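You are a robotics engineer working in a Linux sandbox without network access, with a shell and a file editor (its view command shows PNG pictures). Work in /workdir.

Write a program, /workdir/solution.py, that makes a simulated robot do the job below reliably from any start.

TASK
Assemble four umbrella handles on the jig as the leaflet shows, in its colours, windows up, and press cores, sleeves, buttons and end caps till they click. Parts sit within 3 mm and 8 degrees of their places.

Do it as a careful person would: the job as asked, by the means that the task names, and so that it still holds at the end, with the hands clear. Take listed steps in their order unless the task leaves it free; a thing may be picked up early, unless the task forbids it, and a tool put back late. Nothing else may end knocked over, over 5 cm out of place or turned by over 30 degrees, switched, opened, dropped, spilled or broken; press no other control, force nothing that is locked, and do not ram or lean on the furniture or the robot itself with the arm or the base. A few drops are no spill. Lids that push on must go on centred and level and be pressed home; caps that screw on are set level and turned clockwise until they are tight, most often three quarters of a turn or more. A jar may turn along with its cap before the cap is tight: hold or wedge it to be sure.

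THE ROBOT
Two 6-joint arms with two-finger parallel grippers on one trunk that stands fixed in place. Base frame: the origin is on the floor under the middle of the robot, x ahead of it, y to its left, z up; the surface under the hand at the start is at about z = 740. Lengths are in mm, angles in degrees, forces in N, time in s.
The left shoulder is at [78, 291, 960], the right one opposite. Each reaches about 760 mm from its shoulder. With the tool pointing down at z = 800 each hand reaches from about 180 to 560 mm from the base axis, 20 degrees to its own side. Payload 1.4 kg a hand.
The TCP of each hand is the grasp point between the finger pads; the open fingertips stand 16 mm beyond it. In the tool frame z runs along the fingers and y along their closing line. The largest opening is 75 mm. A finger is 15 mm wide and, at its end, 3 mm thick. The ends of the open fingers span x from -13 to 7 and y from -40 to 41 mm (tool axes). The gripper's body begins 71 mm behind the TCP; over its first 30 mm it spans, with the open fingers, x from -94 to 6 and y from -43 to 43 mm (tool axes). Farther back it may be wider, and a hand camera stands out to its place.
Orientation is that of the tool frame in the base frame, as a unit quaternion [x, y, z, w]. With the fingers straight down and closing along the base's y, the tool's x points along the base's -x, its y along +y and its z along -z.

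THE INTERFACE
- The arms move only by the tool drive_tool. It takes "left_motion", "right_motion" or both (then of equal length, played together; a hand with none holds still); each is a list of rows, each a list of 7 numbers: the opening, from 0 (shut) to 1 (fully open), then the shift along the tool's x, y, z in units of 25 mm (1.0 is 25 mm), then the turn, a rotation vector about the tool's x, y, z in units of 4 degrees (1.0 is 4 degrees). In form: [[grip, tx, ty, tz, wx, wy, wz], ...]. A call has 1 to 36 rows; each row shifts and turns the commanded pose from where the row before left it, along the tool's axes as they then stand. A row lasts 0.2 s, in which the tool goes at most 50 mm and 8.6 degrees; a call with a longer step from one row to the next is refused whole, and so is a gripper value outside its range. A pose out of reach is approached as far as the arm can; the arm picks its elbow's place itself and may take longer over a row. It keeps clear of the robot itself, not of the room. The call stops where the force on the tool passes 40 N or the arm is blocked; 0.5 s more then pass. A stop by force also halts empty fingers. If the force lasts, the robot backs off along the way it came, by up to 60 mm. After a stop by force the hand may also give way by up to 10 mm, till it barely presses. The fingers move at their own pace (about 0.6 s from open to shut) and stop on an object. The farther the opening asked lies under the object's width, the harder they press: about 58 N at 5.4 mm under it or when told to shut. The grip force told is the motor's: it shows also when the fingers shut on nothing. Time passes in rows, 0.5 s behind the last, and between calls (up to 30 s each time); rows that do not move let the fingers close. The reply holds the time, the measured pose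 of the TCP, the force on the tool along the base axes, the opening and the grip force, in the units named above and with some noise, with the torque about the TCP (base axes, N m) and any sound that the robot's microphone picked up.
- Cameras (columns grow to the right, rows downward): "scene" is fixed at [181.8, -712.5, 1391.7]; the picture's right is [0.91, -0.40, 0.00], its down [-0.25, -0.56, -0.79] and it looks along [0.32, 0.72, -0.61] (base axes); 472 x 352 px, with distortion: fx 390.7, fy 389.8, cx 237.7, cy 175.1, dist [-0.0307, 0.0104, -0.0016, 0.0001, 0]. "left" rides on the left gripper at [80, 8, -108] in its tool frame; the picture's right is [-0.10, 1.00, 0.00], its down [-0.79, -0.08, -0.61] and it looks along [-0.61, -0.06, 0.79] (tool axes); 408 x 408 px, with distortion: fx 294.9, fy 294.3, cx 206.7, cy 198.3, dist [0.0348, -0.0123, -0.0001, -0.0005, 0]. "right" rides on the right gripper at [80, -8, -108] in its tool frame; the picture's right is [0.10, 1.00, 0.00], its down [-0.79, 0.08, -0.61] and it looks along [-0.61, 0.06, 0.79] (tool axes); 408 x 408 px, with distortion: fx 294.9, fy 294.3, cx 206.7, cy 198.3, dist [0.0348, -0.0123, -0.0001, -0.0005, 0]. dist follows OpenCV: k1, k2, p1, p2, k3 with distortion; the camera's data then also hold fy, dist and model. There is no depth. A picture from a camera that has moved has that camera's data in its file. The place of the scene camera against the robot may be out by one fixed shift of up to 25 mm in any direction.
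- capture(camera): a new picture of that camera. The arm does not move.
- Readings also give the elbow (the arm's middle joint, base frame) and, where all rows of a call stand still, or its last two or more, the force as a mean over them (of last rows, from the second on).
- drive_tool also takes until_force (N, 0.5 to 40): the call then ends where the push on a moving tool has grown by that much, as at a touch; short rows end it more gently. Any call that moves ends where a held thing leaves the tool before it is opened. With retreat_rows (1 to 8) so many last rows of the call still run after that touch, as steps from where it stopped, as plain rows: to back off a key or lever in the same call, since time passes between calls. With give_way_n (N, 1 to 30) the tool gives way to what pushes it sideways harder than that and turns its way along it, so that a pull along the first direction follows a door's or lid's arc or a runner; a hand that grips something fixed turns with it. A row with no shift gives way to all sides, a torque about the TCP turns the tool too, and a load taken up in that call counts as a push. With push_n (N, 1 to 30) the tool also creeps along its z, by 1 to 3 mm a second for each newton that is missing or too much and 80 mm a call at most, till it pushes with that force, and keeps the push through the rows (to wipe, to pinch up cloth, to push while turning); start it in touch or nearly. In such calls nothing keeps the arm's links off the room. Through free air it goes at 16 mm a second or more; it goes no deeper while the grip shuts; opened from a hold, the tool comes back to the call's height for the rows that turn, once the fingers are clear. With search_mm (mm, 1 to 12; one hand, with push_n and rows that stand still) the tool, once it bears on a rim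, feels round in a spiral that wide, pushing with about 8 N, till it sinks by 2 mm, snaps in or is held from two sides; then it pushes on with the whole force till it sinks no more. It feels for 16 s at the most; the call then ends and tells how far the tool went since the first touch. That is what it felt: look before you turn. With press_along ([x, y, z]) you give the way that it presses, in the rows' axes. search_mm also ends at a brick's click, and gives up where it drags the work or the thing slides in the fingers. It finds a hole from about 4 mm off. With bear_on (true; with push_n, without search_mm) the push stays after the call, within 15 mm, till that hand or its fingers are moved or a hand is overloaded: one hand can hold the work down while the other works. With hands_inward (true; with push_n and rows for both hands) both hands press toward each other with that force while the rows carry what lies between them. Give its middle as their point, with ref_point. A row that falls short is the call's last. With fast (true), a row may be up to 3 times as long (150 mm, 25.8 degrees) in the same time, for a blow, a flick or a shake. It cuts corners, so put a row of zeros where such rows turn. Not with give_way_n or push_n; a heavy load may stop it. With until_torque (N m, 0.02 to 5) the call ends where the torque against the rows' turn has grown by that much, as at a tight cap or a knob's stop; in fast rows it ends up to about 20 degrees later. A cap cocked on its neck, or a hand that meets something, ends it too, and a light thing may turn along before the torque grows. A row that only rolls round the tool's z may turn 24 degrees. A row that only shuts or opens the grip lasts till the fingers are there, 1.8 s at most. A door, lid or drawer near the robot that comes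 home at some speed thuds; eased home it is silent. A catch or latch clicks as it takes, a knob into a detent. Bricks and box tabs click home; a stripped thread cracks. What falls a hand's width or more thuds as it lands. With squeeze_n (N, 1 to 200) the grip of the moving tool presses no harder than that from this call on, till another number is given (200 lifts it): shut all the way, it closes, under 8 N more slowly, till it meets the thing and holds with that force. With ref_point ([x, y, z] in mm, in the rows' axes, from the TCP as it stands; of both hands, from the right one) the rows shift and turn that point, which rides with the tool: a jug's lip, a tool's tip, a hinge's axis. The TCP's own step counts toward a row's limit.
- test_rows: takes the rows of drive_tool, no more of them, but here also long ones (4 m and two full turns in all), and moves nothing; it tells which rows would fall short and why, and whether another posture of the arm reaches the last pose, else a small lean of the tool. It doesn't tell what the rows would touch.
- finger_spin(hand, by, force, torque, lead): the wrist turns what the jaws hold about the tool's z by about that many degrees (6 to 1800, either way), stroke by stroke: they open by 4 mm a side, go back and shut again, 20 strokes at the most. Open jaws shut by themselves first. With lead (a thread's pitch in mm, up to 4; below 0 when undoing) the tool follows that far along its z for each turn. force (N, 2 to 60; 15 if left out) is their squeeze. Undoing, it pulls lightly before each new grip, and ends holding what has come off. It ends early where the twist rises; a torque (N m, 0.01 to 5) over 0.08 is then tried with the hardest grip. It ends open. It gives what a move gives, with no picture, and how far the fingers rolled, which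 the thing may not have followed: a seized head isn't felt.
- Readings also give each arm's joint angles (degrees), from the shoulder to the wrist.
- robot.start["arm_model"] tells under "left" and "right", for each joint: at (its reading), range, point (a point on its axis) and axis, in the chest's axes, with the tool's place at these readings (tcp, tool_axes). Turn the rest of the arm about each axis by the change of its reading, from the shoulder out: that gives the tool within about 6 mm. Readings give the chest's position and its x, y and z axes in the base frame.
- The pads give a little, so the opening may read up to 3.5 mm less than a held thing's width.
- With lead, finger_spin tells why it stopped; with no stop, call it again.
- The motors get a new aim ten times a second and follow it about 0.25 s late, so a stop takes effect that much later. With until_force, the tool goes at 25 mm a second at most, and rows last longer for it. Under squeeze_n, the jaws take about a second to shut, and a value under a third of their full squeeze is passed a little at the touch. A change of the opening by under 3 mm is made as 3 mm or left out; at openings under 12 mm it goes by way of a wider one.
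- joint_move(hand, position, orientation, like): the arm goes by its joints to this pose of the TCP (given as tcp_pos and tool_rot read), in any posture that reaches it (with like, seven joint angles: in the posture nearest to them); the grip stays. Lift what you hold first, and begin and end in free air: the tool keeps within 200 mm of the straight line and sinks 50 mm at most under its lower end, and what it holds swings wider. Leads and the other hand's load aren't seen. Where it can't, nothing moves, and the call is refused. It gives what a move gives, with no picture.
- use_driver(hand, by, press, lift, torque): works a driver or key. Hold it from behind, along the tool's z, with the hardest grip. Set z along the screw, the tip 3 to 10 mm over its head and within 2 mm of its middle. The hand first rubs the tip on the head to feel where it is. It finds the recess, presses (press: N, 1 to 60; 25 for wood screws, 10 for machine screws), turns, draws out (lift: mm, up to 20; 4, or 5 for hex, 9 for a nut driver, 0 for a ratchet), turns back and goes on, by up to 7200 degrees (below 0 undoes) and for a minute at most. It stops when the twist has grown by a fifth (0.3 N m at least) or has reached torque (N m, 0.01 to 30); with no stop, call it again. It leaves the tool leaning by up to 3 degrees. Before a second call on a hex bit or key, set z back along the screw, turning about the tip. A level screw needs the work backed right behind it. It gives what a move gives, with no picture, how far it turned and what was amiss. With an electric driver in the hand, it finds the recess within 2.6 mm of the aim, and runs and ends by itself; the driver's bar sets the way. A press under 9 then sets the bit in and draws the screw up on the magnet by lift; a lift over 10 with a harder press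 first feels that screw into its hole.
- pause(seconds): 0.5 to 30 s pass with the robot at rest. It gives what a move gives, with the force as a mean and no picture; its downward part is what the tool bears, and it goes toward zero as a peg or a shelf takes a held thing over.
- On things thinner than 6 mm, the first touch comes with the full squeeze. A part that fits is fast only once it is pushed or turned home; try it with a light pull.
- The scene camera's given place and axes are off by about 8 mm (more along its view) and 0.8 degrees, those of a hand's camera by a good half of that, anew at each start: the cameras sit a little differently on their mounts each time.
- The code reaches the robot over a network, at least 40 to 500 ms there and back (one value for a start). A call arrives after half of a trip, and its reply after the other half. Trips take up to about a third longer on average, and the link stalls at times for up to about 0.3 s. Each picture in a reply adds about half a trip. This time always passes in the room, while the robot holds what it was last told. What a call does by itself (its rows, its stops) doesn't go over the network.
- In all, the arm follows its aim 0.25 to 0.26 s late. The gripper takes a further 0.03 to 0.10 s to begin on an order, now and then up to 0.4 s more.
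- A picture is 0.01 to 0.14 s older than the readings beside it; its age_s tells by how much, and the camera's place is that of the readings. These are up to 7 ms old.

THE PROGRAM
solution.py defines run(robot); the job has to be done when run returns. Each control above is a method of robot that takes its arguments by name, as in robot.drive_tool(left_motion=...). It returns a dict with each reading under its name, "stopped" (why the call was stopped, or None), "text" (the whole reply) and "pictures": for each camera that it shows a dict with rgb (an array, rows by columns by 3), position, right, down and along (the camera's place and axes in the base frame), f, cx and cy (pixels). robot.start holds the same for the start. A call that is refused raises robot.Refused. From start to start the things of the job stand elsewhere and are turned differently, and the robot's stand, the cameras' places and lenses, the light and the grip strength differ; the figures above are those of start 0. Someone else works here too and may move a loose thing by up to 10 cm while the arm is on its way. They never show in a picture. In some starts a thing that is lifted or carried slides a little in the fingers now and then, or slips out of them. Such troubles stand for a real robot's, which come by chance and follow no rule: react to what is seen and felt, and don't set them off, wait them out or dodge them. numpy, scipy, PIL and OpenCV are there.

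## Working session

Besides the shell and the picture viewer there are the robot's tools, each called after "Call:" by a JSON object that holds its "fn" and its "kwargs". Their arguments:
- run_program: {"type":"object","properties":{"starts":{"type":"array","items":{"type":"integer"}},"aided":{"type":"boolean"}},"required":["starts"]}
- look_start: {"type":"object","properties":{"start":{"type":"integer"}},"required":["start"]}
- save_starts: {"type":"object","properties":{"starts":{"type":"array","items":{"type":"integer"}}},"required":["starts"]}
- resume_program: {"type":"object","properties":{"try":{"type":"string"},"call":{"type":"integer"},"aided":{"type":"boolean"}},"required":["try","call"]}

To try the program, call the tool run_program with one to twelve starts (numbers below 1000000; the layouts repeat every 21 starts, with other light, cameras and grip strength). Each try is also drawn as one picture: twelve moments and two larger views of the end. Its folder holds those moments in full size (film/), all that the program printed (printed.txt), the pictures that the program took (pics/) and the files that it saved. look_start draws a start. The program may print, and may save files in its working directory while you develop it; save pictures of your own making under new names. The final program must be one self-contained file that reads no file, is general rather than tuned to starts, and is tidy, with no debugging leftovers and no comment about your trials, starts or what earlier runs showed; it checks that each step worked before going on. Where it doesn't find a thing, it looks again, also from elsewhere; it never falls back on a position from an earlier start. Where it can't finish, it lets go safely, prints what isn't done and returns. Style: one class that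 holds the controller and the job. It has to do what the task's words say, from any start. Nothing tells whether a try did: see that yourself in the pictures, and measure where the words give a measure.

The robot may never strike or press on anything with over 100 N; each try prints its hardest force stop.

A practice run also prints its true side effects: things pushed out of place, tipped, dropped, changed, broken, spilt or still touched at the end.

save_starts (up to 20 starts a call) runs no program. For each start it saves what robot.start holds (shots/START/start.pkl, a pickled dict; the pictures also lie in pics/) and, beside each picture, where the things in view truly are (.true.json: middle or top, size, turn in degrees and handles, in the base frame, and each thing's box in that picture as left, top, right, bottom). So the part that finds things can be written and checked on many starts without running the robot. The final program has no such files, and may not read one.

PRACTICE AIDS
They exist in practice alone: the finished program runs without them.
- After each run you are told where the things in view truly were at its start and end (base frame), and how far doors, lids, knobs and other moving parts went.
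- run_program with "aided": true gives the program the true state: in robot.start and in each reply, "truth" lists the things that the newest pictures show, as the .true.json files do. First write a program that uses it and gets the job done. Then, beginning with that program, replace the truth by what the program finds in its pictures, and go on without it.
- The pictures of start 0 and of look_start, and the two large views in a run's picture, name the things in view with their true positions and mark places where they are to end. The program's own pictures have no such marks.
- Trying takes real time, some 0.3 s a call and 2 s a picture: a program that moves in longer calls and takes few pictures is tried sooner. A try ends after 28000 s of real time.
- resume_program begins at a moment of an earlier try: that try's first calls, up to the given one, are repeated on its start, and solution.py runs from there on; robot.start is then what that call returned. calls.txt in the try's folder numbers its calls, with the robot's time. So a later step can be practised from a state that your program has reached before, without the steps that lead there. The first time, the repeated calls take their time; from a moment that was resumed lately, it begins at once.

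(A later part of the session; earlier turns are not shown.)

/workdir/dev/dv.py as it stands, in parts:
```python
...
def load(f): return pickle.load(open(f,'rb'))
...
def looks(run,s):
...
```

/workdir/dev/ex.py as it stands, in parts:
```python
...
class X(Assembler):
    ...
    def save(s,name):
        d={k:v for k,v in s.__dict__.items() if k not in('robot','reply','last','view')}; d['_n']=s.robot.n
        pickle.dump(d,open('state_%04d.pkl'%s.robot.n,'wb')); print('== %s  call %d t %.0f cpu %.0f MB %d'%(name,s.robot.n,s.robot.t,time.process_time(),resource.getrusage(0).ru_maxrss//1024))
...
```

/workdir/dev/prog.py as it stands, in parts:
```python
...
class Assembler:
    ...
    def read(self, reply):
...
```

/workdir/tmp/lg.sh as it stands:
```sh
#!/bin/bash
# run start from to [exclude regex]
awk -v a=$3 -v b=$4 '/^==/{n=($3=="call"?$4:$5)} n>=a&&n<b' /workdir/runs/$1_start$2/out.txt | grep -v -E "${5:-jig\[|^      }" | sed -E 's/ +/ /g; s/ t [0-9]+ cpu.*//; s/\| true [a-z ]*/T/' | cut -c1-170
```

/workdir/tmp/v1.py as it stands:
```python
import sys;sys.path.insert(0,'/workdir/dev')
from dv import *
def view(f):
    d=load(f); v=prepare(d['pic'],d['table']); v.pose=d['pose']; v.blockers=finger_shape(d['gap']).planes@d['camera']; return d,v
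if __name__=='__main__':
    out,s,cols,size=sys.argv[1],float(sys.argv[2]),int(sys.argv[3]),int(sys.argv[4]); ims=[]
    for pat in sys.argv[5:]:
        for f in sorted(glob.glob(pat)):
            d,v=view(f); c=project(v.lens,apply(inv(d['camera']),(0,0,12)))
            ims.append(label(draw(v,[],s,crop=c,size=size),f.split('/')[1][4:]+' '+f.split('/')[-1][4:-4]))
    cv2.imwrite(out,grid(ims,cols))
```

```bash
cd /workdir && cat > tmp/j1.py <<'E'
from v1 import *
run,s,a,b=sys.argv[1],sys.argv[2],int(sys.argv[3]),int(sys.argv[4])
for d in looks(run,s):
    if d['tag']=='look' and a<=d['n']<=b: print(d['n'],d['h'][0],'q',np.round(d['q'],1),'lag',np.round(d['c']-d['q'],1),'tool',np.round((d['pose']@inv(d['camera']))[:3,3]))
E
python tmp/j1.py 027 56 925 970; python tmp/j1.py 027 50 940 1000; python tmp/j1.py 027 60 920 990; python tmp/j1.py 027 57 519 563;  tmp/lg.sh 027 60 907 1008 'jig\[|^      |grip\[|locate';  tmp/lg.sh 027 57 519 563 'jig\[|^      |grip\[|locate'
```

```text
926 r q [  7.9  52.9  57.   67.5  90.6 -76.4] lag [ 0.2  1.7 -1.9  0.9 -0.8 -0.7] tool [ 548. -273.  856.]
928 r q [ 6.2 48.5 67.  55.7 98.6 40.8] lag [-0.4 -1.2 -0.5 -0.3  0.2  0.2] tool [ 523. -242.  839.]
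930 r q [ 3.8 46.9 76.2 35.9 89.2  3.4] lag [-0.3  1.6  0.  -0.6 -0.8 -0.4] tool [ 554. -261.  822.]
932 r q [ 3.3 51.  76.  32.2 88.2  3.4] lag [-0.4  2.  -1.8  0.  -1.  -0.3] tool [ 559. -261.  791.]
934 r q [ 2.8 53.7 77.9 29.5 86.8  3.4] lag [-0.3  2.1 -0.6 -0.2 -0.9 -0.3] tool [ 551. -262.  762.]
944 r q [ 2.8 49.2 77.1 32.9 86.6  3.1] lag [-0.1 -1.3 -2.   1.2 -0.5 -0.1] tool [ 554. -262.  798.]
946 r q [ 38.9  57.5  49.8  54.9 104.5  41.3] lag [-0.3  2.6 -4.   2.4  0.7  0.3] tool [483.  35. 850.]
948 r q [ 39.6  54.9  58.1  49.4 105.   42.2] lag [ 0.2 -0.9 -1.4  0.3  0.8  0.3] tool [473.  31. 832.]
953 r q [ 38.   60.7  49.   54.8 103.5  41.1] lag [-0.4  1.9 -2.4  1.3 -0.5 -0.5] tool [485.  28. 824.]
958 r q [ 38.   60.   49.9  53.3 103.9  41.5] lag [-0.2  1.9 -1.2  0.3  0.5 -0.4] tool [487.  30. 826.]
941 r q [ 17.8  38.9 104.2  29.8  66.7 -66.8] lag [ 0.5  1.4  0.3 -0.6  0.7 -0.8] tool [ 425. -154.  766.]
948 r q [ 18.   34.6 102.   35.3  66.5 -67.5] lag [ 0.3 -1.2 -1.3  0.9  0.5 -0.7] tool [ 429. -151.  799.]
950 r q [ 42.7  63.2  37.7  58.2 108.4  36.6] lag [ 0.1  1.9 -2.   0.2  0.8  0.8] tool [488.  64. 856.]
952 r q [ 43.4  59.2  49.2  50.9 109.5  37.8] lag [ 0.5 -1.  -0.9 -0.1  0.9  0.9] tool [478.  59. 836.]
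957 r q [ 42.   65.7  38.9  56.8 108.   37.1] lag [-0.4  2.  -2.1  1.  -0.5 -0.8] tool [488.  58. 827.]
962 r q [ 42.   66.   38.2  57.2 107.6  36.8] lag [-0.1  2.2 -1.4  0.8 -0.3 -0.4] tool [487.  58. 826.]
972 r q [ 43.3  58.3  46.9  54.4 108.7  37.8] lag [ 0.5 -1.2 -0.1  1.3  0.8  0.9] tool [475.  60. 854.]
993 r q [ 44.   60.1  44.4  58.6 108.4  36.3] lag [ 0.2 -2.4  0.7 -0.7  0.8  0.7] tool [462.  57. 847.]
928 r q [ -6.   34.9 110.4 -13.6 103.2  22.6] lag [ 0.5 -1.3 -1.5  1.5  0.8 -0.1] tool [ 573. -373.  792.]
930 r q [ 51.9  52.4  62.5  27.3 121.3  46.2] lag [-0.1  2.5 -3.5  2.3  0.9 -0.8] tool [481. 114. 851.]
932 r q [ 52.8  52.9  67.   25.3 121.9  47.3] lag [ 0.3  1.7 -1.1  0.1  0.7  0.5] tool [470. 109. 823.]
937 r q [ 50.4  56.9  59.5  28.7 120.3  46.1] lag [-0.2  2.8 -3.6  2.3 -0.9 -0.5] tool [491. 106. 823.]
942 r q [ 50.5  57.   60.   26.3 120.2  45.1] lag [-0.1  2.2 -1.2  1.6 -0.3  0.5] tool [493. 112. 823.]
950 r q [ 50.6  56.8  60.6  26.9 120.7  45.8] lag [-0.2  2.7 -3.   2.7 -0.9  0.5] tool [491. 107. 821.]
955 r q [ 50.4  57.2  59.   29.3 119.6  45.4] lag [-0.3  2.5 -2.6  1.7 -0.6  0.3] tool [489. 106. 821.]
962 r q [ 50.7  55.4  61.   27.2 120.5  45.7] lag [ 0.  -0.7 -2.8  2.1 -0.7  0.5] tool [490. 108. 829.]
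972 r q [ 51.2  52.9  60.1  29.5 122.1  45.3] lag [ 0.2 -1.2 -1.7  1.9 -0.   0.1] tool [490. 107. 855.]
985 r q [ 51.2  53.6  68.3  30.2 122.3  45.8] lag [ 0.6 -0.7 -2.   0.4  0.2  0.6] tool [466.  74. 803.]
521 l q [ 28.2  22.2 107.9  44.7  89.4  -3.2] lag [ 0.1 -1.4  0.8 -0.8  0.6 -1.4] tool [344. 149. 850.]
523 l q [ 26.7  21.5 109.2  50.3  94.2  99.3] lag [-0.7 -1.4  0.7  0.5  0.6  0.2] tool [355. 119. 849.]
525 l q [ 47.3  24.2 123.   30.2 109.4 -94.1] lag [-0.3  0.4  1.3 -1.4  1.1 -1.8] tool [350. 132. 814.]
527 l q [ 47.2  28.8 124.8  23.3 109.4 -95.9] lag [-0.4  0.8  1.5 -1.8  1.1 -1.5] tool [351. 131. 785.]
529 l q [ 47.1  32.6 125.1  19.3 109.4 -95.9] lag [-0.5  1.   1.4 -1.8  1.  -0.9] tool [351. 132. 765.]
537 l q [ 46.1  26.3 123.9  27.  108.  -95.9] lag [-0.5 -1.1 -0.8  0.3  0.9 -1.2] tool [351. 135. 797.]
539 l q [ 11.3  17.9 137.7 -32.6  99.7   4.6] lag [-0.8  1.2  0.3 -1.1 -1.4  0.1] tool [485. 239. 846.]
541 l q [ 11.   21.4 139.7 -38.   99.4   5.2] lag [-0.7  1.2  0.6 -1.6 -1.4  0.2] tool [482. 241. 827.]
543 l q [ 10.7  22.6 138.8 -39.   99.    4.4] lag [-0.4  1.2 -1.1 -1.5 -1.  -0.8] tool [487. 241. 826.]
548 l q [ 10.7  22.6 138.7 -38.4  98.7   4.4] lag [-0.3  0.5 -0.7 -0.8 -0.7 -0.6] tool [486. 240. 825.]
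== button 1 call 907
 inspect[907+5] white button (575 -370 744) yaw -30 tilt 2 s0.87 -> (576 -374 743) yaw -31 tilt 0 s0.83 T(572 -374 744) yaw -33.0 tilt 0
 pick[912] right cost 1.4 w 11.2 open 25.2 [ -6.4 0. 16.4 0. -40. 0. ] tool [-11. -39. -30.]
 floor -1.67
 settle 1.50 in 6 
 mount[928]
 slide 7.8 (-13.9 -3.4) r[-0.3 -0.3 -0.1] -> 2.5 (-12.7 -4.7) r[-0.4 -0.7 -0.3]
 touch -1.45
 slide 4.0 (-18.0 -4.9) r[-0.4 -0.7 -0.3] -> 15.1 (-19.0 -6.5) r[-0.2 -0.7 -0.6]
 settle 1.86 in 4 
 settle 1.05 in 4 
 slide 6.5 (0.2 0.3) r[ 0.4 -0.6 0.8] -> 4.2 (5.0 3.9) r[ 1.2 -2.1 0.9]
 nudge (2.2, 1.3) 4.4 (5.3 5.2) r[ 1.5 -2.5 0.9]
 settle 19.00 in 1 [ -3.64 -6.08 -15.12 -2.15 2.55 -0.26]
 slide 21.5 (1.2 4.2) r[ 2.2 -2.5 0.3] -> 3.5 (0.3 4.7) r[ 2.7 -2.6 0.2]
 nudge (2.2, 1.3) 3.5 (1.7 6.1) r[ 3. -3.4 0.2]
 settle 0.82 in 3 
 slide 5.2 (-1.9 -2.8) r[-0.1 0.1 0.3] -> 4.0 (4.2 -0.3) r[ 0.5 -1.8 -0.1]
 nudge (2.2, 1.3) 4.4 (5.6 1.4) r[ 0.9 -2.4 -0.2]
 settle 2.35 in 4 [-0.16 -0.84 -1.9 -0.93 0.16 0.19]
 slide 7.9 (-2.8 -2.1) r[ 0.9 -0.2 -0.2] -> 2.2 (-4.6 -4.6) r[-0.3 -1.1 0.1]
 nudge (2.2, 1.3) 2.1 (-5.2 -3.9) r[-0.2 -1.6 0.1]
 entered[968] [0. 0.]
 settle 0.70 in 3 
 poke [ 4.75 5.23 -2.35]
 nudge (4, 2) 
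 press[982] False at [10. 0. -0.] of 42.0 [-22.79 -20.04 -37.51]
 BUTTON[971] False T(495 106 804) yaw 0.0 tilt 18 seat [495.76 110.95 802.48]
Trying again: a pose is out of reach
 in route < move < poke < press_button < persist call 986
 stage? white button (496 111 803) yaw 0 tilt 180 s0.83 direct None
 pick[988] left cost 5.7 w 16.3 open 30.3 [ 0. 6.6 -13.5 -114. -114. -24.2] tool [-19. 19. 89.]
 settle 0.87 in 3 
 settle 0.38 in 0 
 STAGED white button (360 142 747) yaw -15 tilt 110 s0.83 call 1008
 MOUNTED button 1 clicks 9
== catch 0 call 519
 inspect[519+4] beige catch (361 142 747) yaw -144 tilt 77 s0.62 -> (361 141 746) yaw -137 tilt 76 s0.82 T(361 141 746) yaw 37.0 tilt 77
 stage? beige catch (361 141 746) yaw -137 tilt 76 s0.82 direct left 5.2
 pick[523] left cost 5.2 w 22.5 open 36.5 [ -9.3 0. 13.1 0. -55. 0. ] tool [ 26. 8. -139.]
 settle 0.75 in 4 
 mount[537]
 settle 2.98 in 4 [-1.14 -0.25 -1.27 -0.2 -0.06 0.07]
 settle 0.64 in 3 
 slide 24.0 (-0.6 -0.2) r[0.4 0.6 0.1] -> 18.1 (-2.1 -0.3) r[0.5 0.2 0.1]
 nudge (2.2, 1.3) 18.2 (-1.5 0.4) r[0.5 0.1 0.4]
 touch -2.24
Trying again: a pose is out of reach
 in route < move < enter < mount < fit_part < persist call 553
 in route < move < enter < mount < fit_part < persist call 554
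 settle 0.98 in 0 
 [560] REPLY heard: thud, thud
```

```bash
cd /workdir && ls runs | awk -F_ '{print $1}' | uniq -c | tail -8; cat > tmp/j2.py <<'E'
from v1 import *
import re
kind=sys.argv[1]; R=[]
for d in sorted(sum([glob.glob('runs/%s_start*'%r) for r in sys.argv[2:]],[])):
    try: L={x['n']:x for x in looks(d[5:8],d.split('start')[1]) if x['tag']=='look'}
    except Exception as e: continue
    txt=open(d+'/out.txt').read()
    for blk in re.split(r'^== ',txt,flags=re.M):
        if not blk.startswith(kind) or 'mount[' not in blk: continue
        pre,post=blk.split('mount[',1); n=int(post.split(']')[0])
        m=re.findall(r'pick\[\d+\] (\w+) cost (\S+).*?\[(.*?)\]',pre)[-1]; pitch=-float(m[2].split()[4])
        q=L[min(k for k in L if k>n+3)]['q'] if any(k>n+3 for k in L) else None
        if q is None: continue
        ent=re.search(r'entered\[(\d+)\]',post); seg=post[:ent.start()] if ent else post
        t=re.search(r'touch (\S+)',seg); sl=re.findall(r'slide (\S+) \((\S+) (\S+)\).*-> (\S+) \((\S+) (\S+)\)',seg)
        fl=re.search(r'floor (\S+)',pre); gap=re.search(r'gap (\S+)',pre)
        tries=len(sl)-2*(kind=='button')
        last=sl[-1] if sl else None
        R.append((pitch,q[2],q[4],tries,float(t.group(1)) if t else np.nan,float(last[4]) if ent else np.nan,float(last[5]) if ent else np.nan,float(gap.group(1)) if gap else np.nan,float(fl.group(1)) if fl else np.nan,int(d[5:8]),int(d.split('start')[1]),n,m[0]=='left','SLID' in seg))
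R=np.array(R); np.save('tmp/j2_%s.npy'%kind,R)
print(len(R))
for name,c,bins in (('pitch',0,(-30,0,10,20,30,40,60)),('q3',1,(30,50,60,70,80,100,170)),('q5',2,(20,70,80,100,110,160))):
    for a,b in zip(bins,bins[1:]):
        k=(R[:,c]>=a)&(R[:,c]<b)
        if k.any(): print(name,a,b,'n',k.sum(),'tries %.1f'%R[k,3].mean(),'max',R[k,3].max(),'fail',np.isnan(R[k,5]).sum())
print('gap',np.nanpercentile(R[:,7],[0,2,10,50,90,98,100]))
E
python tmp/j2.py button 023 024 025 026 027; python tmp/j2.py catch 023 024 025 026 027
```

```text
     10 020
      8 021
      6 022
      7 023
     10 024
     10 025
      1 026
     12 027
95
pitch -30 0 n 3 tries 4.0 max 12.0 fail 2
pitch 0 10 n 3 tries 1.0 max 1.0 fail 0
pitch 10 20 n 65 tries 1.6 max 12.0 fail 2
pitch 20 30 n 14 tries 1.3 max 3.0 fail 1
pitch 30 40 n 3 tries 2.3 max 5.0 fail 0
pitch 40 60 n 7 tries 3.0 max 12.0 fail 1
q3 30 50 n 8 tries 2.5 max 12.0 fail 1
q3 50 60 n 16 tries 1.2 max 2.0 fail 1
q3 60 70 n 20 tries 1.9 max 9.0 fail 0
q3 70 80 n 19 tries 1.4 max 3.0 fail 1
q3 80 100 n 28 tries 1.9 max 12.0 fail 2
q3 100 170 n 4 tries 1.2 max 5.0 fail 1
q5 80 100 n 73 tries 1.7 max 12.0 fail 4
q5 100 110 n 15 tries 1.3 max 3.0 fail 1
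q5 110 160 n 7 tries 3.0 max 12.0 fail 1
gap [ 9.9  10.09 10.2  10.3  10.46 10.5  10.5 ]
111
pitch -30 0 n 2 tries 5.5 max 9.0 fail 0
pitch 0 10 n 6 tries 4.7 max 8.0 fail 0
pitch 10 20 n 85 tries 4.3 max 12.0 fail 16
pitch 20 30 n 9 tries 1.6 max 2.0 fail 0
pitch 30 40 n 3 tries 1.0 max 1.0 fail 0
pitch 40 60 n 6 tries 1.3 max 2.0 fail 1
q3 30 50 n 15 tries 2.6 max 12.0 fail 0
q3 50 60 n 25 tries 2.4 max 9.0 fail 0
q3 60 70 n 20 tries 3.4 max 12.0 fail 2
q3 70 80 n 27 tries 6.7 max 12.0 fail 10
q3 80 100 n 21 tries 3.8 max 12.0 fail 4
q3 100 170 n 3 tries 1.0 max 1.0 fail 1
q5 80 100 n 92 tries 4.3 max 12.0 fail 17
q5 100 110 n 11 tries 2.0 max 7.0 fail 0
q5 110 160 n 8 tries 1.2 max 2.0 fail 0
gap [21.3 21.3 21.5 21.7 21.8 22.1 22.2]
```

```bash
cd /workdir && cat > tmp/j3.py <<'E'
import numpy as np
np.set_printoptions(precision=1,suppress=True,linewidth=200)
R=np.load('tmp/j2_button.npy')
print('pitch q3 q5 tries touch x y gap floor run start n left slid')
print(R[(R[:,3]>2)|np.isnan(R[:,5])])
k=(R[:,0]>=5)&(R[:,0]<=25)&np.isfinite(R[:,5])
print('touch',np.percentile(R[k,4],[0,10,25,50,75,90,100]),'x',R[k,5].mean(),R[k,5].std(),'corr',np.corrcoef(R[k,4],R[k,5])[0,1], 'floor corr',np.corrcoef(R[k&np.isfinite(R[:,8]),4],R[k&np.isfinite(R[:,8]),8])[0,1])
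for a,b in ((-5,-1),(-1,0),(0,.7),(.7,1.5),(1.5,5)):
    j=k&(R[:,4]>=a)&(R[:,4]<b); print(a,b,j.sum(),'tries %.2f x %.2f'%(R[j,3].mean(),R[j,5].mean()))
R=np.load('tmp/j2_catch.npy')
print(R[((R[:,3]>3)|np.isnan(R[:,5]))&(R[:,9]>24)])
k=(R[:,9]>24)&np.isfinite(R[:,5]); print(np.bincount(R[k,3].astype(int)))
E
python tmp/j3.py; tmp/lg.sh 027 57 563 853 'jig\[|^      |settle'| head -90
```

```text
pitch q3 q5 tries touch x y gap floor run start n left slid
[[  -5.    44.1   86.6   12.    -3.     nan    nan   10.4    0.9   25.    27.  1166.     0.     0. ]
 [  10.    88.3   99.8   12.    -2.7    nan    nan   10.3    2.8   25.    27.  1484.     0.     1. ]
 [  10.    80.    96.5    3.    -1.4    0.7   -1.4   10.4    0.2   25.    27.  1622.     0.     0. ]
 [  30.   121.7   98.8    5.     2.6   -1.6    0.    10.5   -3.8   25.    28.  1914.     1.     1. ]
 [  25.    63.2  106.5    3.    -0.2   -1.4   -0.9   10.5    1.6   25.    31.  2047.     0.     0. ]
 [  10.    71.8   95.1    1.     0.5    nan    nan   10.     1.5   27.    46.   864.     1.     0. ]
 [  15.    61.    98.2    9.     3.3    2.8   -1.2   10.2    0.1   27.    46.   943.     1.     0. ]
 [  -5.   119.9   87.2   -2.     nan    nan    nan   10.3    1.5   27.    48.   765.     1.     0. ]
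 [  10.    98.    94.3    3.     0.2   -0.9   -0.4   10.4    1.6   27.    51.   688.     1.     0. ]
 [  55.    83.4  130.7   12.    -1.3    nan    nan   10.4   -0.4   27.    51.   780.     0.     1. ]
 [  25.    58.1  105.     1.     1.8    nan    nan   10.3    1.    27.    56.   944.     0.     1. ]
 [  10.    74.1   94.9    3.     0.5    0.5    1.1   10.2   -0.4   27.    59.   766.     1.     0. ]
 [  40.    67.   121.9    4.    -1.4   -4.6   -4.6   10.4   -1.7   27.    60.   928.     0.     0. ]]
touch [-1.9 -0.3  0.1  0.8  1.5  2.3  3.3] x 0.26329113924050634 1.0448399084191244 corr 0.41401753666803975 floor corr 0.0900966805985973
-5 -1 3 tries 2.00 x 0.23
-1 0 16 tries 1.19 x -0.35
0 0.7 17 tries 1.47 x 0.04
0.7 1.5 22 tries 1.18 x 0.30
1.5 5 21 tries 1.52 x 0.88
[[  -5.    51.    88.2    9.    -0.6    0.6   -0.4   21.7    nan   25.    27.   409.     1.     0. ]
 [   0.    57.4   89.8    5.    -0.2    0.8    0.1   21.7    nan   25.    27.   575.     0.     0. ]
 [  10.    97.6   89.1   12.     9.8    nan    nan   21.9    nan   25.    28.   550.     1.     0. ]
 [  10.    99.7   90.1   12.    10.3    nan    nan   22.2    nan   25.    28.   769.     1.     0. ]
 [  10.    97.8   89.2   12.     9.9    nan    nan   21.9    nan   25.    28.   971.     1.     0. ]
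 [  10.    94.    88.    12.    10.4    nan    nan   21.9    nan   25.    28.  1106.     1.     0. ]
 [  10.    74.3   92.9    5.    -0.3    0.5   -0.3   21.6    nan   25.    29.   723.     1.     0. ]
 [  10.    76.1   96.1    8.    -0.4    0.5    0.6   21.6    nan   25.    31.   472.     1.     0. ]
 [   5.    56.6   95.3    8.    -0.6   -0.6    1.3   21.6    nan   25.    31.   556.     1.     0. ]
 [  15.    45.9   99.7   12.    -0.7    0.1   -0.4   21.7    nan   25.    36.   715.     0.     0. ]
 [   5.    57.8   93.4    8.    -0.4    0.4   -0.3   21.7    nan   25.    37.   448.     1.     0. ]
 [  15.    60.1  102.2    7.    -0.7   -0.9   -0.6   21.4    nan   25.    38.   458.     0.     0. ]
 [  10.    78.1   89.1   12.     0.7    nan    nan   21.8    nan   25.    40.   376.     1.     0. ]
 [  10.    73.8   89.5   12.     1.5    nan    nan   21.8    nan   25.    40.   498.     1.     0. ]
 [  10.    75.2   90.4   12.     0.7    nan    nan   21.8    nan   25.    40.   609.     1.     0. ]
 [  10.    76.3   90.    12.     1.2    nan    nan   21.8    nan   25.    40.   724.     1.     0. ]
 [  10.    75.4   89.9   12.    -1.4    nan    nan   21.8    nan   25.    40.   835.     1.     0. ]
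 [  10.    75.6   90.2    9.     1.9    2.9    2.8   21.8    nan   25.    40.   957.     1.     0. ]
 [  10.    75.2   90.2   12.     9.7    nan    nan   21.8    nan   25.    40.  1191.     1.     0. ]
 [  10.    75.8   90.5   12.     9.5    nan    nan   21.8    nan   25.    40.  1326.     1.     0. ]
 [  10.    62.2   95.5    4.    -0.4   -0.6   -1.    21.5    nan   27.    45.   400.     0.     0. ]
 [  10.    61.4   96.2    4.     0.2   -0.7    0.8   21.8    nan   27.    48.   376.     1.     0. ]
 [  10.    74.5   92.4    4.    -0.3   -0.3    0.9   21.8    nan   27.    50.   404.     1.     0. ]
 [  10.    49.4   96.1    5.    -0.2   -0.4   -0.4   21.8    nan   27.    52.   535.     0.     0. ]
 [  55.   139.7   99.4    1.    -2.2    nan    nan   21.7    nan   27.    57.   537.     1.     0. ]
 [  10.    71.6   93.    12.     2.6    nan    nan   21.5    nan   27.    57.   749.     1.     0. ]
 [  10.    69.5   92.4   12.     2.6    nan    nan   21.5    nan   27.    57.   868.     1.     0. ]
 [  10.    69.2   92.4   12.     2.5    nan    nan   21.5    nan   27.    57.   985.     1.     0. ]
 [  10.    71.2   93.    12.     2.4    nan    nan   21.5    nan   27.    57.  1111.     1.     0. ]
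 [  10.    72.    92.5   12.     2.6    nan    nan   21.5    nan   27.    57.  1239.     1.     0. ]
 [  10.    70.4   94.8    4.    -0.6    0.4   -0.1   21.5    nan   27.    59.   340.     1.     0. ]
 [  10.    72.8   97.6    5.    -0.8    0.3   -0.3   21.8    nan   27.    59.   504.     0.     0. ]
 [  10.    64.5   94.1    6.    -0.4   -0.7    0.6   21.5    nan   27.    60.   475.     1.     0. ]]
[ 0 36 21 11  4  4  1  1  3  2  0  0  1]
== catch 0 call 563
 inspect[563+13] beige catch (276 517 748) yaw -90 tilt 6 s0.82 -> NONE | no truth near
== catch 0 call 576
 inspect[576+5] beige catch (273 -277 753) yaw 48 tilt 2 s0.89 -> (275 -275 753) yaw 48 tilt 1 s0.86 T(275 -276 753) yaw -132.0 tilt 0
 stage? beige catch (275 -275 753) yaw 48 tilt 1 s0.86 direct None
 pick[581] right cost 0.0 w 17.2 open 31.2 [ -0. -6.3 17.8 28.2 28.2 -86.8] tool [ 13. 35. -41.]
 locate[583] catch True [-0.39 -1.04 0.37 -0.64 0.39 -0.97] T(275 -276 753) yaw -132.0 tilt 0
 locate[585] catch True [ 0.19 -0.26 0.75 -0.44 -0.8 0.98] T(275 -276 753) yaw -132.0 tilt 0
 locate[587] catch True [ 0.04 1.19 0.51 -0.13 -0.01 0.03] T(275 -276 753) yaw -132.0 tilt 0
 grip[591] gap 16.1 Q 0.64 [ 0.13 -0.09 0.5 -0.49 -0.88 -0.13] 
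 STAGED beige catch (305 143 756) yaw 45 tilt 1 s0.86 call 598
== catch 0 call 598
 inspect[598+5] beige catch (305 143 756) yaw 45 tilt 1 s0.86 -> (303 143 753) yaw 45 tilt 2 s0.90 T(304 144 753) yaw -135.0 tilt 0
 pick[603] left cost 0.0 w 22.5 open 36.5 [ -0.8 0. 15.8 0. -10. 0. ] tool [ 5. -8. 45.]
 locate[605] catch True [ 1.03 0.47 0.71 -0.01 -1. -0.06] T(304 144 753) yaw -135.0 tilt 0
 locate[607] catch True [-0.12 -0.23 0.12 0.1 -0.13 0.32] T(304 144 753) yaw -135.0 tilt 0
 locate[609] catch True [-0.39 -0.02 0.34 -0.1 -0.36 0.28] T(304 144 753) yaw -135.0 tilt 0
 grip[614] gap 21.7 Q 0.69 [-0.5 -0.06 -0.08 -0.43 0.42 -0.05] 
 mount[614]
 grip[616] gap 21.7 Q 0.74 [-0.28 -0.07 -0.29 -0.55 0.54 -0.08] 
 grip[618] gap 21.7 Q 0.69 [-0.28 -0.13 -0.3 -0.61 0.42 -0.2 ] 
 grip[620] gap 21.7 Q 0.70 [-0.44 -0.09 -0.08 -0.62 0.32 -0.13] 
 grip[622] gap 21.7 Q 0.68 [-0.46 -0.08 -0.07 -0.54 0.33 -0.21] 
 slide 23.7 (-0.5 0.6) r[ 0. -0.2 0.2] -> 20.1 (-2.0 0.7) r[ 0. -0.1 0. ]
 nudge (2.2, 1.3) 20.1 (-1.8 1.4) r[ 0.1 -0.1 0.2]
 touch -0.85
 grip[626] gap 21.7 Q 0.68 [ 0.02 -0.03 0. -0.2 -0.09 0.04] 
 slide 23.2 (0.4 -0.5) r[ 0.1 -0.4 -0.4] -> 21.2 (0.7 -0.2) r[ 0.1 -0.5 -0.6]
 nudge (2.2, 1.3) 21.2 (1.1 0.3) r[ 0.1 -0.6 -0.5]
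 grip[633] gap 21.7 Q 0.68 [ 0.02 -0.02 -0. -0.07 -0.09 -0.05] 
 slide 23.2 (-0.2 -0.8) r[ 0.1 -0.1 0.3] -> 16.8 (-1.1 -0.1) r[ 0.2 -0.2 0.4]
 entered[635] [-0.25 0. ]
 slide 16.8 (-1.1 -0.1) r[ 0.2 -0.2 0.4] -> 16.6 (-1.0 -0.6) r[-0.2 -0.2 -0. ]
 nudge (2.5, 1.5) 16.8 (-0.5 0.1) r[-0.2 -0.3 0. ]
 slide 16.8 (-0.5 0.1) r[-0.2 -0.3 0. ] -> 16.6 (-0.8 -1.2) r[-0.2 -0.2 -0.1]
 nudge (3.0, 3.0) 16.6 (0.6 -0.4) r[-0.3 -0.5 0.1]
 slide 16.6 (0.6 -0.4) r[-0.3 -0.5 0.1] -> 16.3 (-0.2 -1.1) r[-0.2 -0.4 -0.2]
 nudge (3.5, 4.5) 16.1 (-1.1 2.8) r[ 0.6 -0.4 0. ]
 slide 16.1 (-1.1 2.8) r[ 0.6 -0.4 0. ] -> 16.1 (-1.6 2.0) r[ 0.5 -0.3 0. ]
 nudge (4.0, 6.0) 10.5 (-0.9 2.5) r[ 0.3 -0.5 0.3]
 catch check[647] T(494 240 786) yaw -179.0 tilt 1
 MOUNTED catch 0 clicks 4
== catch 1 call 647
 inspect[647+5] beige catch (564 -404 753) yaw -136 tilt 1 s0.91 -> (566 -404 753) yaw -139 tilt 1 s0.88 T(567 -405 753) yaw -138.0 tilt 0
 pick[652] right cost 3.2 w 22.5 open 36.5 [ -9.3 0. 13.1 0. -55. 0. ] tool [ 21. -53. 38.]
 locate[654] catch True [-0.85 -0.64 -1.41 0.13 -0.39 0.46] T(567 -405 753) yaw -138.0 tilt 0
 locate[656] catch True [ 0.11 -0.06 -0.45 0.45 -0.18 -0.67] T(567 -405 753) yaw -138.0 tilt 0
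 locate[658] catch True [-0. 0.96 -0.32 -0.24 0.05 -0. ] T(567 -405 753) yaw -138.0 tilt 0
 grip[666] gap 21.5 Q 0.56 [ 0.66 0.01 0.46 0.48 -0.14 0.17] 
 mount[666]
 grip[668] gap 21.5 Q 0.50 [ 1.07 -0.04 0.38 0.65 -1.01 -0.06] 
 grip[670] gap 21.5 Q 0.55 [ 0.94 0.02 0.41 0.5 -0.19 0.22] 
 grip[672] gap 21.5 Q 0.46 [ 0.93 -0.02 0.43 0.43 -0.2 0.09] 
 grip[677] gap 21.5 Q 0.46 [ 0.86 -0.01 0.36 0.8 -0.45 -0.02] 
 slide 25.8 (0.8 1.7) r[ 1.7 0.1 -0.3] -> 21.6 (1.0 2.5) r[ 1.7 -0.1 -0.5]
 nudge (2.2, 1.3) 21.9 (2.0 2.6) r[ 1.8 -0.4 -0.5]
 touch 0.18
 grip[685] gap 21.5 Q 0.51 [-0.04 -0.03 0.2 -0.21 -0.12 0.07] 
 slide 22.6 (-0.9 -1.0) r[-0.2 -0.4 -0.3] -> 17.3 (0.2 1.0) r[ 0.2 -0.8 -0.3]
 entered[688] [0. 0.]
 slide 17.3 (0.2 1.0) r[ 0.2 -0.8 -0.3] -> 11.3 (1.8 -0.6) r[-0. -0.5 -0.4]
 catch check[693] T(493 159 786) yaw 179.0 tilt 5
Trying again: the catch is not in its slot
 in check_catch < mount < fit_part < persist call 693
== catch 1 call 695
 inspect[695+13] beige catch (495 159 797) yaw -0 tilt 1 s0.88 -> NONE T(493 159 786) yaw 179.0 tilt 5
== catch 1 call 708
 inspect[708+5] beige catch (596 -329 753) yaw 87 tilt 2 s0.89 -> (597 -329 753) yaw 86 tilt 1 s0.86 T(598 -330 753) yaw 87.0 tilt 0
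 stage? beige catch (597 -329 753) yaw 86 tilt 1 s0.86 direct None
 pick[713] right cost 0.0 w 17.2 open 31.2 [ 0. 2.6 19.7 -14.1 -14.1 -89.2] tool [ 0. -18. -4.]
 locate[715] catch True [0.28 0.36 0.61 0.46 0.27 0.84] T(598 -330 753) yaw 87.0 tilt 0
 locate[717] catch True [-0.37 -0.25 -0.44 -0.37 0.07 -0.14] T(598 -330 753) yaw 87.0 tilt 0
 locate[719] catch True [ 0.67 0.08 -0.29 0.46 0.21 0.3 ] T(598 -330 753) yaw 87.0 tilt 0
 grip[724] gap 16.1 Q 0.61 [ 0.07 0.4 -0.64 1.26 -0.53 0.2 ] 
 STAGED beige catch (357 141 756) yaw 105 tilt 0 s0.86 call 732
== catch 1 call 732
 inspect[732+5] beige catch (357 141 756) yaw 105 tilt 0 s0.86 -> (359 140 753) yaw 105 tilt 1 s0.90 T(359 141 753) yaw 105.0 tilt 0
 pick[737] left cost 0.0 w 22.5 open 36.5 [ -0.8 0. 15.8 0. -10. 0. ] tool [ -6. -8. -75.]
 locate[739] catch True [ 0.25 -0.31 0.5 0.06 -0.91 0. ] T(359 141 753) yaw 105.0 tilt 0
 locate[741] catch True [-0.25 -0.11 0.61 -0.13 -0.41 0.05] T(359 141 753) yaw 105.0 tilt 0
 locate[743] catch True [-0.6 0.29 -0.21 0.01 0.18 0.09] T(359 141 753) yaw 105.0 tilt 0
 grip[749] gap 21.5 Q 0.72 [-1.16 -0.08 -0.57 -0.21 0.59 -0.38] 
 mount[749]
 grip[751] gap 21.5 Q 0.72 [-1.17 -0.09 -0.58 -0.17 0.14 -0.26] 
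 grip[753] gap 21.5 Q 0.65 [-1. -0.09 -0.59 -0.03 0.14 -0.19] 
 grip[755] gap 21.5 Q 0.64 [-0.99 -0.1 -0.69 -0.07 0.37 -0.22] 
 grip[760] gap 21.5 Q 0.61 [-0.93 -0.05 -0.68 -0.05 0.2 -0.17] 
 slide 24.9 (0.7 -0.1) r[-0.6 0.1 -0.6] -> 25.1 (0.5 -0.5) r[-0.6 0.1 -0.7]
 nudge (2.2, 1.3) 24.9 (0.4 -0.1) r[-0.5 0.1 -0.7]
 touch 2.64
```

```bash
cd /workdir && sed -n '/^def identify/,$p' src/b_vision.py; sed -n '/^def measure/,/^def mark_scores/p' src/b_vision.py; cat tmp/f8.py; cat runs/027_start*/out.txt | grep -E "inspect.*button" | python -c "
import sys,re,collections
C=collections.Counter()
for l in sys.stdin:
    m=re.search(r'(\w+) button.*-> \((\S+) (\S+) (\S+)\) yaw (\S+) tilt (\d+) s(\S+) \| true.*\(\S+ \S+ (\S+)\) yaw \S+ tilt (\S+)',l)
    if not m: print(l.strip()[:150]); continue
    a=int(m[6]); b=int(m[9]); f=lambda t:'flat' if min(t,180-t)<25 else 'side' if min(t,180-t)>65 else 'lean'
    C[f(a),f(b)]+=1
    if f(a)!=f(b): print(l.strip()[:190])
print(C)"
```

```text
def identify(kind, sightings, floor, rests):
    """The pose of a part that best explains its patches in some views, and how well it does."""
    def usual(pose):
        return .03 * pose[2, 2] + .05 * kind.round * (pose[0, 0] > 0)

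    guesses, views = [], [sharpen(blob.view, *kind.contrast) for blob in sightings]
    for rest, yaw in product(rests, range(-180, 180, 15)):
        place = on_level(views[0], sightings[0].pixel, floor + apply(rest, kind.middle)[2])[0]
        pose = shift(*place[:2], floor) @ turn('z', yaw) @ rest
        laid = [overlap(blob, inv(blob.view.pose) @ pose, kind.patch, 2) for blob in sightings]
        score = np.mean([share for share, _ in laid]) + usual(pose)
        guesses.append((score, pose, [start for _, start in laid]))
    results = []
    for _, pose, starts in sorted(guesses, key=lambda guess: -guess[0])[:6]:
        doubt, scores, places = upright_doubt(pose, (6, 6, 1.5), (2, 2, 10)), [], []
        for blob, view, start in zip(sightings[::-1], views[::-1], starts[::-1]):
            sight = view.pose[:3, :3] @ start[:3, 3]
            place = view.pose[:3, 3] + sight * (pose[2, 3] - view.pose[2, 3]) / sight[2]
            result = measure(view, kind, frame(pose[:3, :3], place), doubt, widths=(2.5, 2, 1.4, 1, 1))
            scores.append(.7 * overlap(blob, result.pose, kind.patch)[0] + .4 * result.quality)
            places.append(result.place[:3, 3])
            pose = frame(result.place[:3, :3], pose[:3, 3])
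        place = np.average(places, 0, [blob.range ** -4. for blob in sightings[::-1]])
        results.append((np.mean(scores) + usual(pose), frame(pose[:3, :3], place)))
    return max(results, key=lambda result: result[0])


def measure(view, kind, pose, doubt, **options):
    """Fits a part to a view, which tells its distance only roughly; `place` and `doubt` are what is then known of it."""
    guess = inv(view.pose) @ pose
    sight = np.r_[inv(guess)[:3, 3], 0, 0, 0]
    depth = np.outer(sight, sight) * .16 / kind.area[1]
    result = fit(view, kind.shape, guess, doubt + depth, **options)
    result.place = pose @ twist(doubt @ inv(doubt + depth) @ untwist(inv(guess) @ result.pose))
    result.doubt = inv(inv(doubt) + inv(inv(result.information / 4 + 1e-6 * np.eye(6)) + depth))
    return result


def mark_scores(view, model, pose, rolls):
from v1 import *
E=load('tmp/insp.pkl'); cache={}
def prep(e):
    key=(e['run'],e['s'],e['st'])
    if key not in cache: cache[key]=state(*key)
    A=Assembler.__new__(Assembler); vars(A).update(vars(cache[key])); A.blanks=[]
    A.things=[t for t in A.things if t.slot is not None or not(t.kind.name==e['kind'] and t.colour==e['colour'] and norm(t.pose[:3,3]-e['near'])<45)]
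    return A,[lview(d) for d in e['ds']]
if __name__=='__main__':
    res=[]
    for i,e in enumerate(E):
        if len(sys.argv)>1 and e['colour'] not in sys.argv[1:]: continue
        A,V=prep(e); r=A.spot(V,A.kinds[e['kind']],e['colour'],1,e['near']); t=e['true']
        sc=r[0].score if r else 0; d=norm((r[0].pose[:3,3]-(t['centre'] if t else e['near']))[:2]) if r else 99
        tilt=np.degrees(np.arccos(abs(r[0].pose[2,2]))) if r else -1; ok=bool(t) and d<36 and abs(min(t['tilt'],180-t['tilt'])-tilt)<25
        res.append((e['colour'],bool(t),ok,sc))
        if (t and (not ok or sc<.6)) or (not t and sc>.42): print(i,e['s'],e['ds'][0]['n'],e['colour'],'TRUE' if t else 'none',e['near'],t and t['tilt'],'-> %.2f d%.0f tilt %.0f'%(sc,d,tilt))
    for c in dict.fromkeys(r[0] for r in res): print(c,'true',np.percentile([r[3]*r[2] for r in res if r[0]==c and r[1]],[0,10,25,50]),sum(r[0]==c and r[1] for r in res))
inspect[798+4] red button (303 -51 748) yaw 146 tilt 177 s0.98 -> (300 -55 744) yaw 146 tilt 177 s0.95 | no truth near
inspect[888+14] red button (497 142 750) yaw 0 tilt 0 s0.97 -> NONE | true red button (494 141 804) yaw 0.0 tilt 0
inspect[1019+4] white button (305 116 748) yaw -30 tilt 110 s0.92 -> (301 109 744) yaw -32 tilt 178 s0.79 | true white button (301 109 746) yaw 152.0 tilt 52
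inspect[1015+5] white button (307 59 747) yaw 15 tilt 178 s0.87 -> (308 57 745) yaw 15 tilt 93 s0.77 | true white button (307 57 744) yaw -165.0 tilt 0
inspect[676+5] red button (331 -75 750) yaw 30 tilt 21 s0.91 -> (327 -72 744) yaw 50 tilt 1 s0.94 | no truth near
inspect[80+4] white button (454 263 752) yaw -92 tilt 3 s0.61 -> (458 270 752) yaw -179 tilt 1 s0.64 | no truth near
inspect[97+8] black button (511 217 752) yaw 90 tilt 4 s0.99 -> (512 217 756) yaw -61 tilt 92 s0.51 | true black button (511 216 752) yaw 90.0 tilt 0
inspect[119+14] white button (458 274 752) yaw 0 tilt 2 s0.64 -> NONE | true black button (511 216 752) yaw 90.0 tilt 0
inspect[186+13] white button (459 -28 752) yaw -93 tilt 1 s0.45 -> (515 -35 752) yaw -1 tilt 0 s0.62 | no truth near
inspect[226+14] white button (515 -35 752) yaw -1 tilt 0 s0.62 -> NONE | no truth near
inspect[118+4] yellow button (558 -69 743) yaw 171 tilt 2 s0.68 -> (557 -68 748) yaw 55 tilt 91 s0.55 | true yellow button (560 -65 744) yaw -11.0 tilt 0
inspect[1269+5] black button (458 -315 762) yaw 4 tilt 46 s0.77 -> (460 -317 758) yaw -9 tilt 39 s0.78 | true black button (459 -317 754) yaw -12.0 tilt 0
inspect[1570+4] yellow button (385 -477 744) yaw 150 tilt 22 s0.89 -> (382 -471 744) yaw 153 tilt 2 s0.95 | no truth near
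Counter({('flat', 'flat'): 89, ('side', 'side'): 20, ('side', 'flat'): 3, ('flat', 'lean'): 1, ('lean', 'lean'): 1, ('lean', 'flat'): 1})
```

```bash
cd /workdir && tmp/lg.sh 027 60 81 226 'jig\[|^      |grip\['; grep -m1 find_jig runs/027_start60/out.txt
```

```text
== clear call 81
 inspect[81+5] beige catch (504 10 761) yaw -48 tilt 0 s0.92 -> (504 9 761) yaw -47 tilt 0 s0.89 T(504 10 761) yaw 133.0 tilt 0
 stage? beige catch (504 9 761) yaw -47 tilt 0 s0.89 direct None
 pick[86] left cost 1.3 w 17.2 open 31.2 [ -0. -6.4 18.4 14.1 14.1 -89.2] tool [ 22. 8. -135.]
 locate[89] catch True [-0.31 0.06 -0.64 -0.96 0.97 -0.07] T(504 10 761) yaw 133.0 tilt 0
 locate[91] catch True [-0.04 -0.38 -0.52 -0.84 -0.13 -0.75] T(504 10 761) yaw 133.0 tilt 0
 locate[93] catch True [ 0.04 -0.26 -0.38 -0.17 -0.05 -0.43] T(504 10 761) yaw 133.0 tilt 0
 settle 0.70 in 3 
 settle 0.78 in 0 
 STAGED beige catch (416 440 752) yaw -0 tilt 0 s0.89 call 105
 inspect[105+5] yellow button (559 -63 744) yaw 169 tilt 2 s0.94 -> (558 -69 743) yaw 171 tilt 2 s0.68 T(560 -65 744) yaw -11.0 tilt 0
 stage? yellow button (558 -69 743) yaw 171 tilt 2 s0.68 direct None
 pick[110] right cost 13.7 w 10.6 open 24.6 [ -1.6 2.6 16.1 10.5 18.1 178.2] tool [ 9. -7. -9.]
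 locate[112] button hidden [ 0. -0. -0. -0. -0. 0.] T(560 -65 744) yaw -11.0 tilt 0
 locate[114] button hidden [ 0. -0. -0. -0. -0. 0.] T(560 -65 744) yaw -11.0 tilt 0
 locate[116] button hidden [ 0. -0. -0. -0. -0. 0.] T(560 -65 744) yaw -11.0 tilt 0
 settle 57.91 in 0 [-0.87 -1.68 46.3 0.74 -1.01 -0.4 ]
Trying again: the fingers do not get round the button
 in pick < shift_aside < clear_jig < persist call 116
== clear call 118
 inspect[118+4] yellow button (558 -69 743) yaw 171 tilt 2 s0.68 -> (557 -68 748) yaw 55 tilt 91 s0.55 T(560 -65 744) yaw -11.0 tilt 0
 stage? yellow button (557 -68 748) yaw 55 tilt 91 s0.55 direct None
 pick[122] right cost 18.6 w 8.0 open 16.0 [ 12.7 14.1 -1.5 -94.2 24.3 -39.5] tool [ 45. -30. 88.]
Trying again: a pose is out of reach
 in route < move < travel < pick < shift_aside < clear_jig < persist call 122
== clear call 124
 inspect[124+4] yellow button (557 -68 748) yaw 55 tilt 91 s0.55 -> (558 -68 744) yaw -12 tilt 178 s0.71 T(560 -65 744) yaw -11.0 tilt 0
 stage? yellow button (558 -68 744) yaw -12 tilt 178 s0.71 direct None
 pick[128] right cost 17.5 w 11.5 open 25.5 [ 3.9 0.8 -15. -175.5 18.3 17.1] tool [ -0. -12. -0.]
 locate[130] button hidden [ 0. 0. 0. -0. 0. 0.] T(560 -65 744) yaw -11.0 tilt 0
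 locate[132] button hidden [ 0. 0. 0. -0. 0. 0.] T(560 -65 744) yaw -11.0 tilt 0
 locate[134] button hidden [ 0. 0. 0. -0. 0. 0.] T(560 -65 744) yaw -11.0 tilt 0
 settle 64.43 in 0 [ 0.4 2.21 51.51 0.05 -0.74 0.41]
Trying again: the fingers do not get round the button
 in pick < shift_aside < clear_jig < persist call 134
== clear call 136
 inspect[136+4] yellow button (558 -68 744) yaw -12 tilt 178 s0.71 -> (558 -68 743) yaw -10 tilt 178 s0.72 T(560 -65 744) yaw -11.0 tilt 0
 stage? yellow button (558 -68 743) yaw -10 tilt 178 s0.72 direct None
 pick[140] right cost 24.1 w 13.6 open 21.6 [ 4.2 3.1 -14.6 -166.7 -28.7 11.9] tool [ 8. -8. -29.]
 locate[142] button hidden [ 0. 0. 0. 0. -0. 0.] T(560 -65 744) yaw -11.0 tilt 0
 locate[144] button hidden [ 0. 0. 0. 0. -0. 0.] T(560 -65 744) yaw -11.0 tilt 0
 locate[146] button hidden [ 0. 0. 0. 0. -0. 0.] T(560 -65 744) yaw -11.0 tilt 0
 settle 7.88 in 6 [ 8.94 2.22 -0.46 -0.49 2.79 -0.42]
Trying again: the fingers do not get round the button
 in pick < shift_aside < clear_jig < persist call 152
== clear call 154
 inspect[154+4] yellow button (558 -68 743) yaw -10 tilt 178 s0.72 -> (564 -66 743) yaw -21 tilt 179 s0.68 T(561 -67 744) yaw -11.0 tilt 0
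 stage? yellow button (564 -66 743) yaw -21 tilt 179 s0.68 direct None
 pick[158] right cost 22.7 w 12.1 open 26.1 [ 1.6 2.4 -16.1 -168.8 -12.4 9.3] tool [ 8. -8. -29.]
 locate[160] button hidden [ 0. 0. 0. 0. -0. -0.] T(561 -67 744) yaw -11.0 tilt 0
 locate[162] button hidden [ 0. 0. 0. 0. -0. -0.] T(561 -67 744) yaw -11.0 tilt 0
 locate[164] button hidden [ 0. 0. 0. 0. -0. -0.] T(561 -67 744) yaw -11.0 tilt 0
 settle 7.47 in 6 [ 8.48 -0.86 -1.6 2.2 1.46 -0.38]
Trying again: the fingers do not get round the button
 in pick < shift_aside < clear_jig < persist call 170
== clear call 172
 inspect[172+4] yellow button (564 -66 743) yaw -21 tilt 179 s0.68 -> (566 -67 743) yaw -11 tilt 177 s0.59 T(561 -67 744) yaw -11.0 tilt 0
 stage? yellow button (566 -67 743) yaw -11 tilt 177 s0.59 direct None
 pick[176] right cost 17.6 w 11.2 open 25.2 [ -1.3 0. 17.3 0. -15. 0. ] tool [ 0. -13. -11.]
 locate[178] button hidden [-0. 0. 0. 0. 0. -0.] T(561 -67 744) yaw -11.0 tilt 0
 locate[180] button hidden [-0. 0. 0. 0. 0. -0.] T(561 -67 744) yaw -11.0 tilt 0
 locate[182] button hidden [-0. 0. 0. 0. 0. -0.] T(561 -67 744) yaw -11.0 tilt 0
 settle 62.62 in 0 [ 3.09 1.34 50.04 0.55 -0.67 0.16]
Trying again: the fingers do not get round the button
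 in pick < shift_aside < clear_jig < persist call 182
== clear call 184
 inspect[184+8] yellow button (566 -67 743) yaw -11 tilt 3 s0.59 -> (564 -66 743) yaw 161 tilt 178 s0.83 T(561 -67 744) yaw -11.0 tilt 0
 stage? yellow button (564 -66 743) yaw 161 tilt 178 s0.83 direct None
 pick[192] right cost 25.0 w 18.4 open 26.4 [ 0.6 -3.8 -15.5 44.6 165.5 -19.8] tool [ 11. -11. 11.]
 locate[194] button hidden [ 0. 0. 0. -0. 0. 0.] T(561 -67 744) yaw -11.0 tilt 0
 locate[196] button hidden [ 0. 0. 0. -0. 0. 0.] T(561 -67 744) yaw -11.0 tilt 0
 locate[198] button hidden [ 0. 0. 0. -0. 0. 0.] T(561 -67 744) yaw -11.0 tilt 0
 settle 61.09 in 0 [-4.65 -5.21 48.59 0.24 -1.55 0.13]
Trying again: the fingers do not get round the button
 in pick < shift_aside < clear_jig < persist call 198
== clear call 200
 inspect[200+4] yellow button (564 -66 743) yaw 161 tilt 178 s0.83 -> (564 -66 744) yaw 164 tilt 177 s0.92 T(561 -67 744) yaw -11.0 tilt 0
 stage? yellow button (564 -66 744) yaw 164 tilt 177 s0.92 direct None
 pick[204] right cost 27.9 w 12.1 open 26.1 [ -2.7 -1.1 -15.2 22.4 162.4 -7.5] tool [ -0. -18. -0.]
 locate[206] button hidden [ 0. -0. 0. 0. 0. -0.] T(561 -67 744) yaw -11.0 tilt 0
 locate[208] button hidden [ 0. -0. 0. 0. 0. -0.] T(561 -67 744) yaw -11.0 tilt 0
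 locate[210] button hidden [ 0. -0. 0. 0. 0. -0.] T(561 -67 744) yaw -11.0 tilt 0
 settle 2.05 in 6 [ 1.54 -0.88 -0.99 0.49 1.02 -0.53]
 settle 0.28 in 1 
 STAGED yellow button (358 -75 743) yaw -60 tilt 180 s0.92 call 226
   find_jig left True Q 0.74 (522 68 782) yaw -1 tilt 0
```

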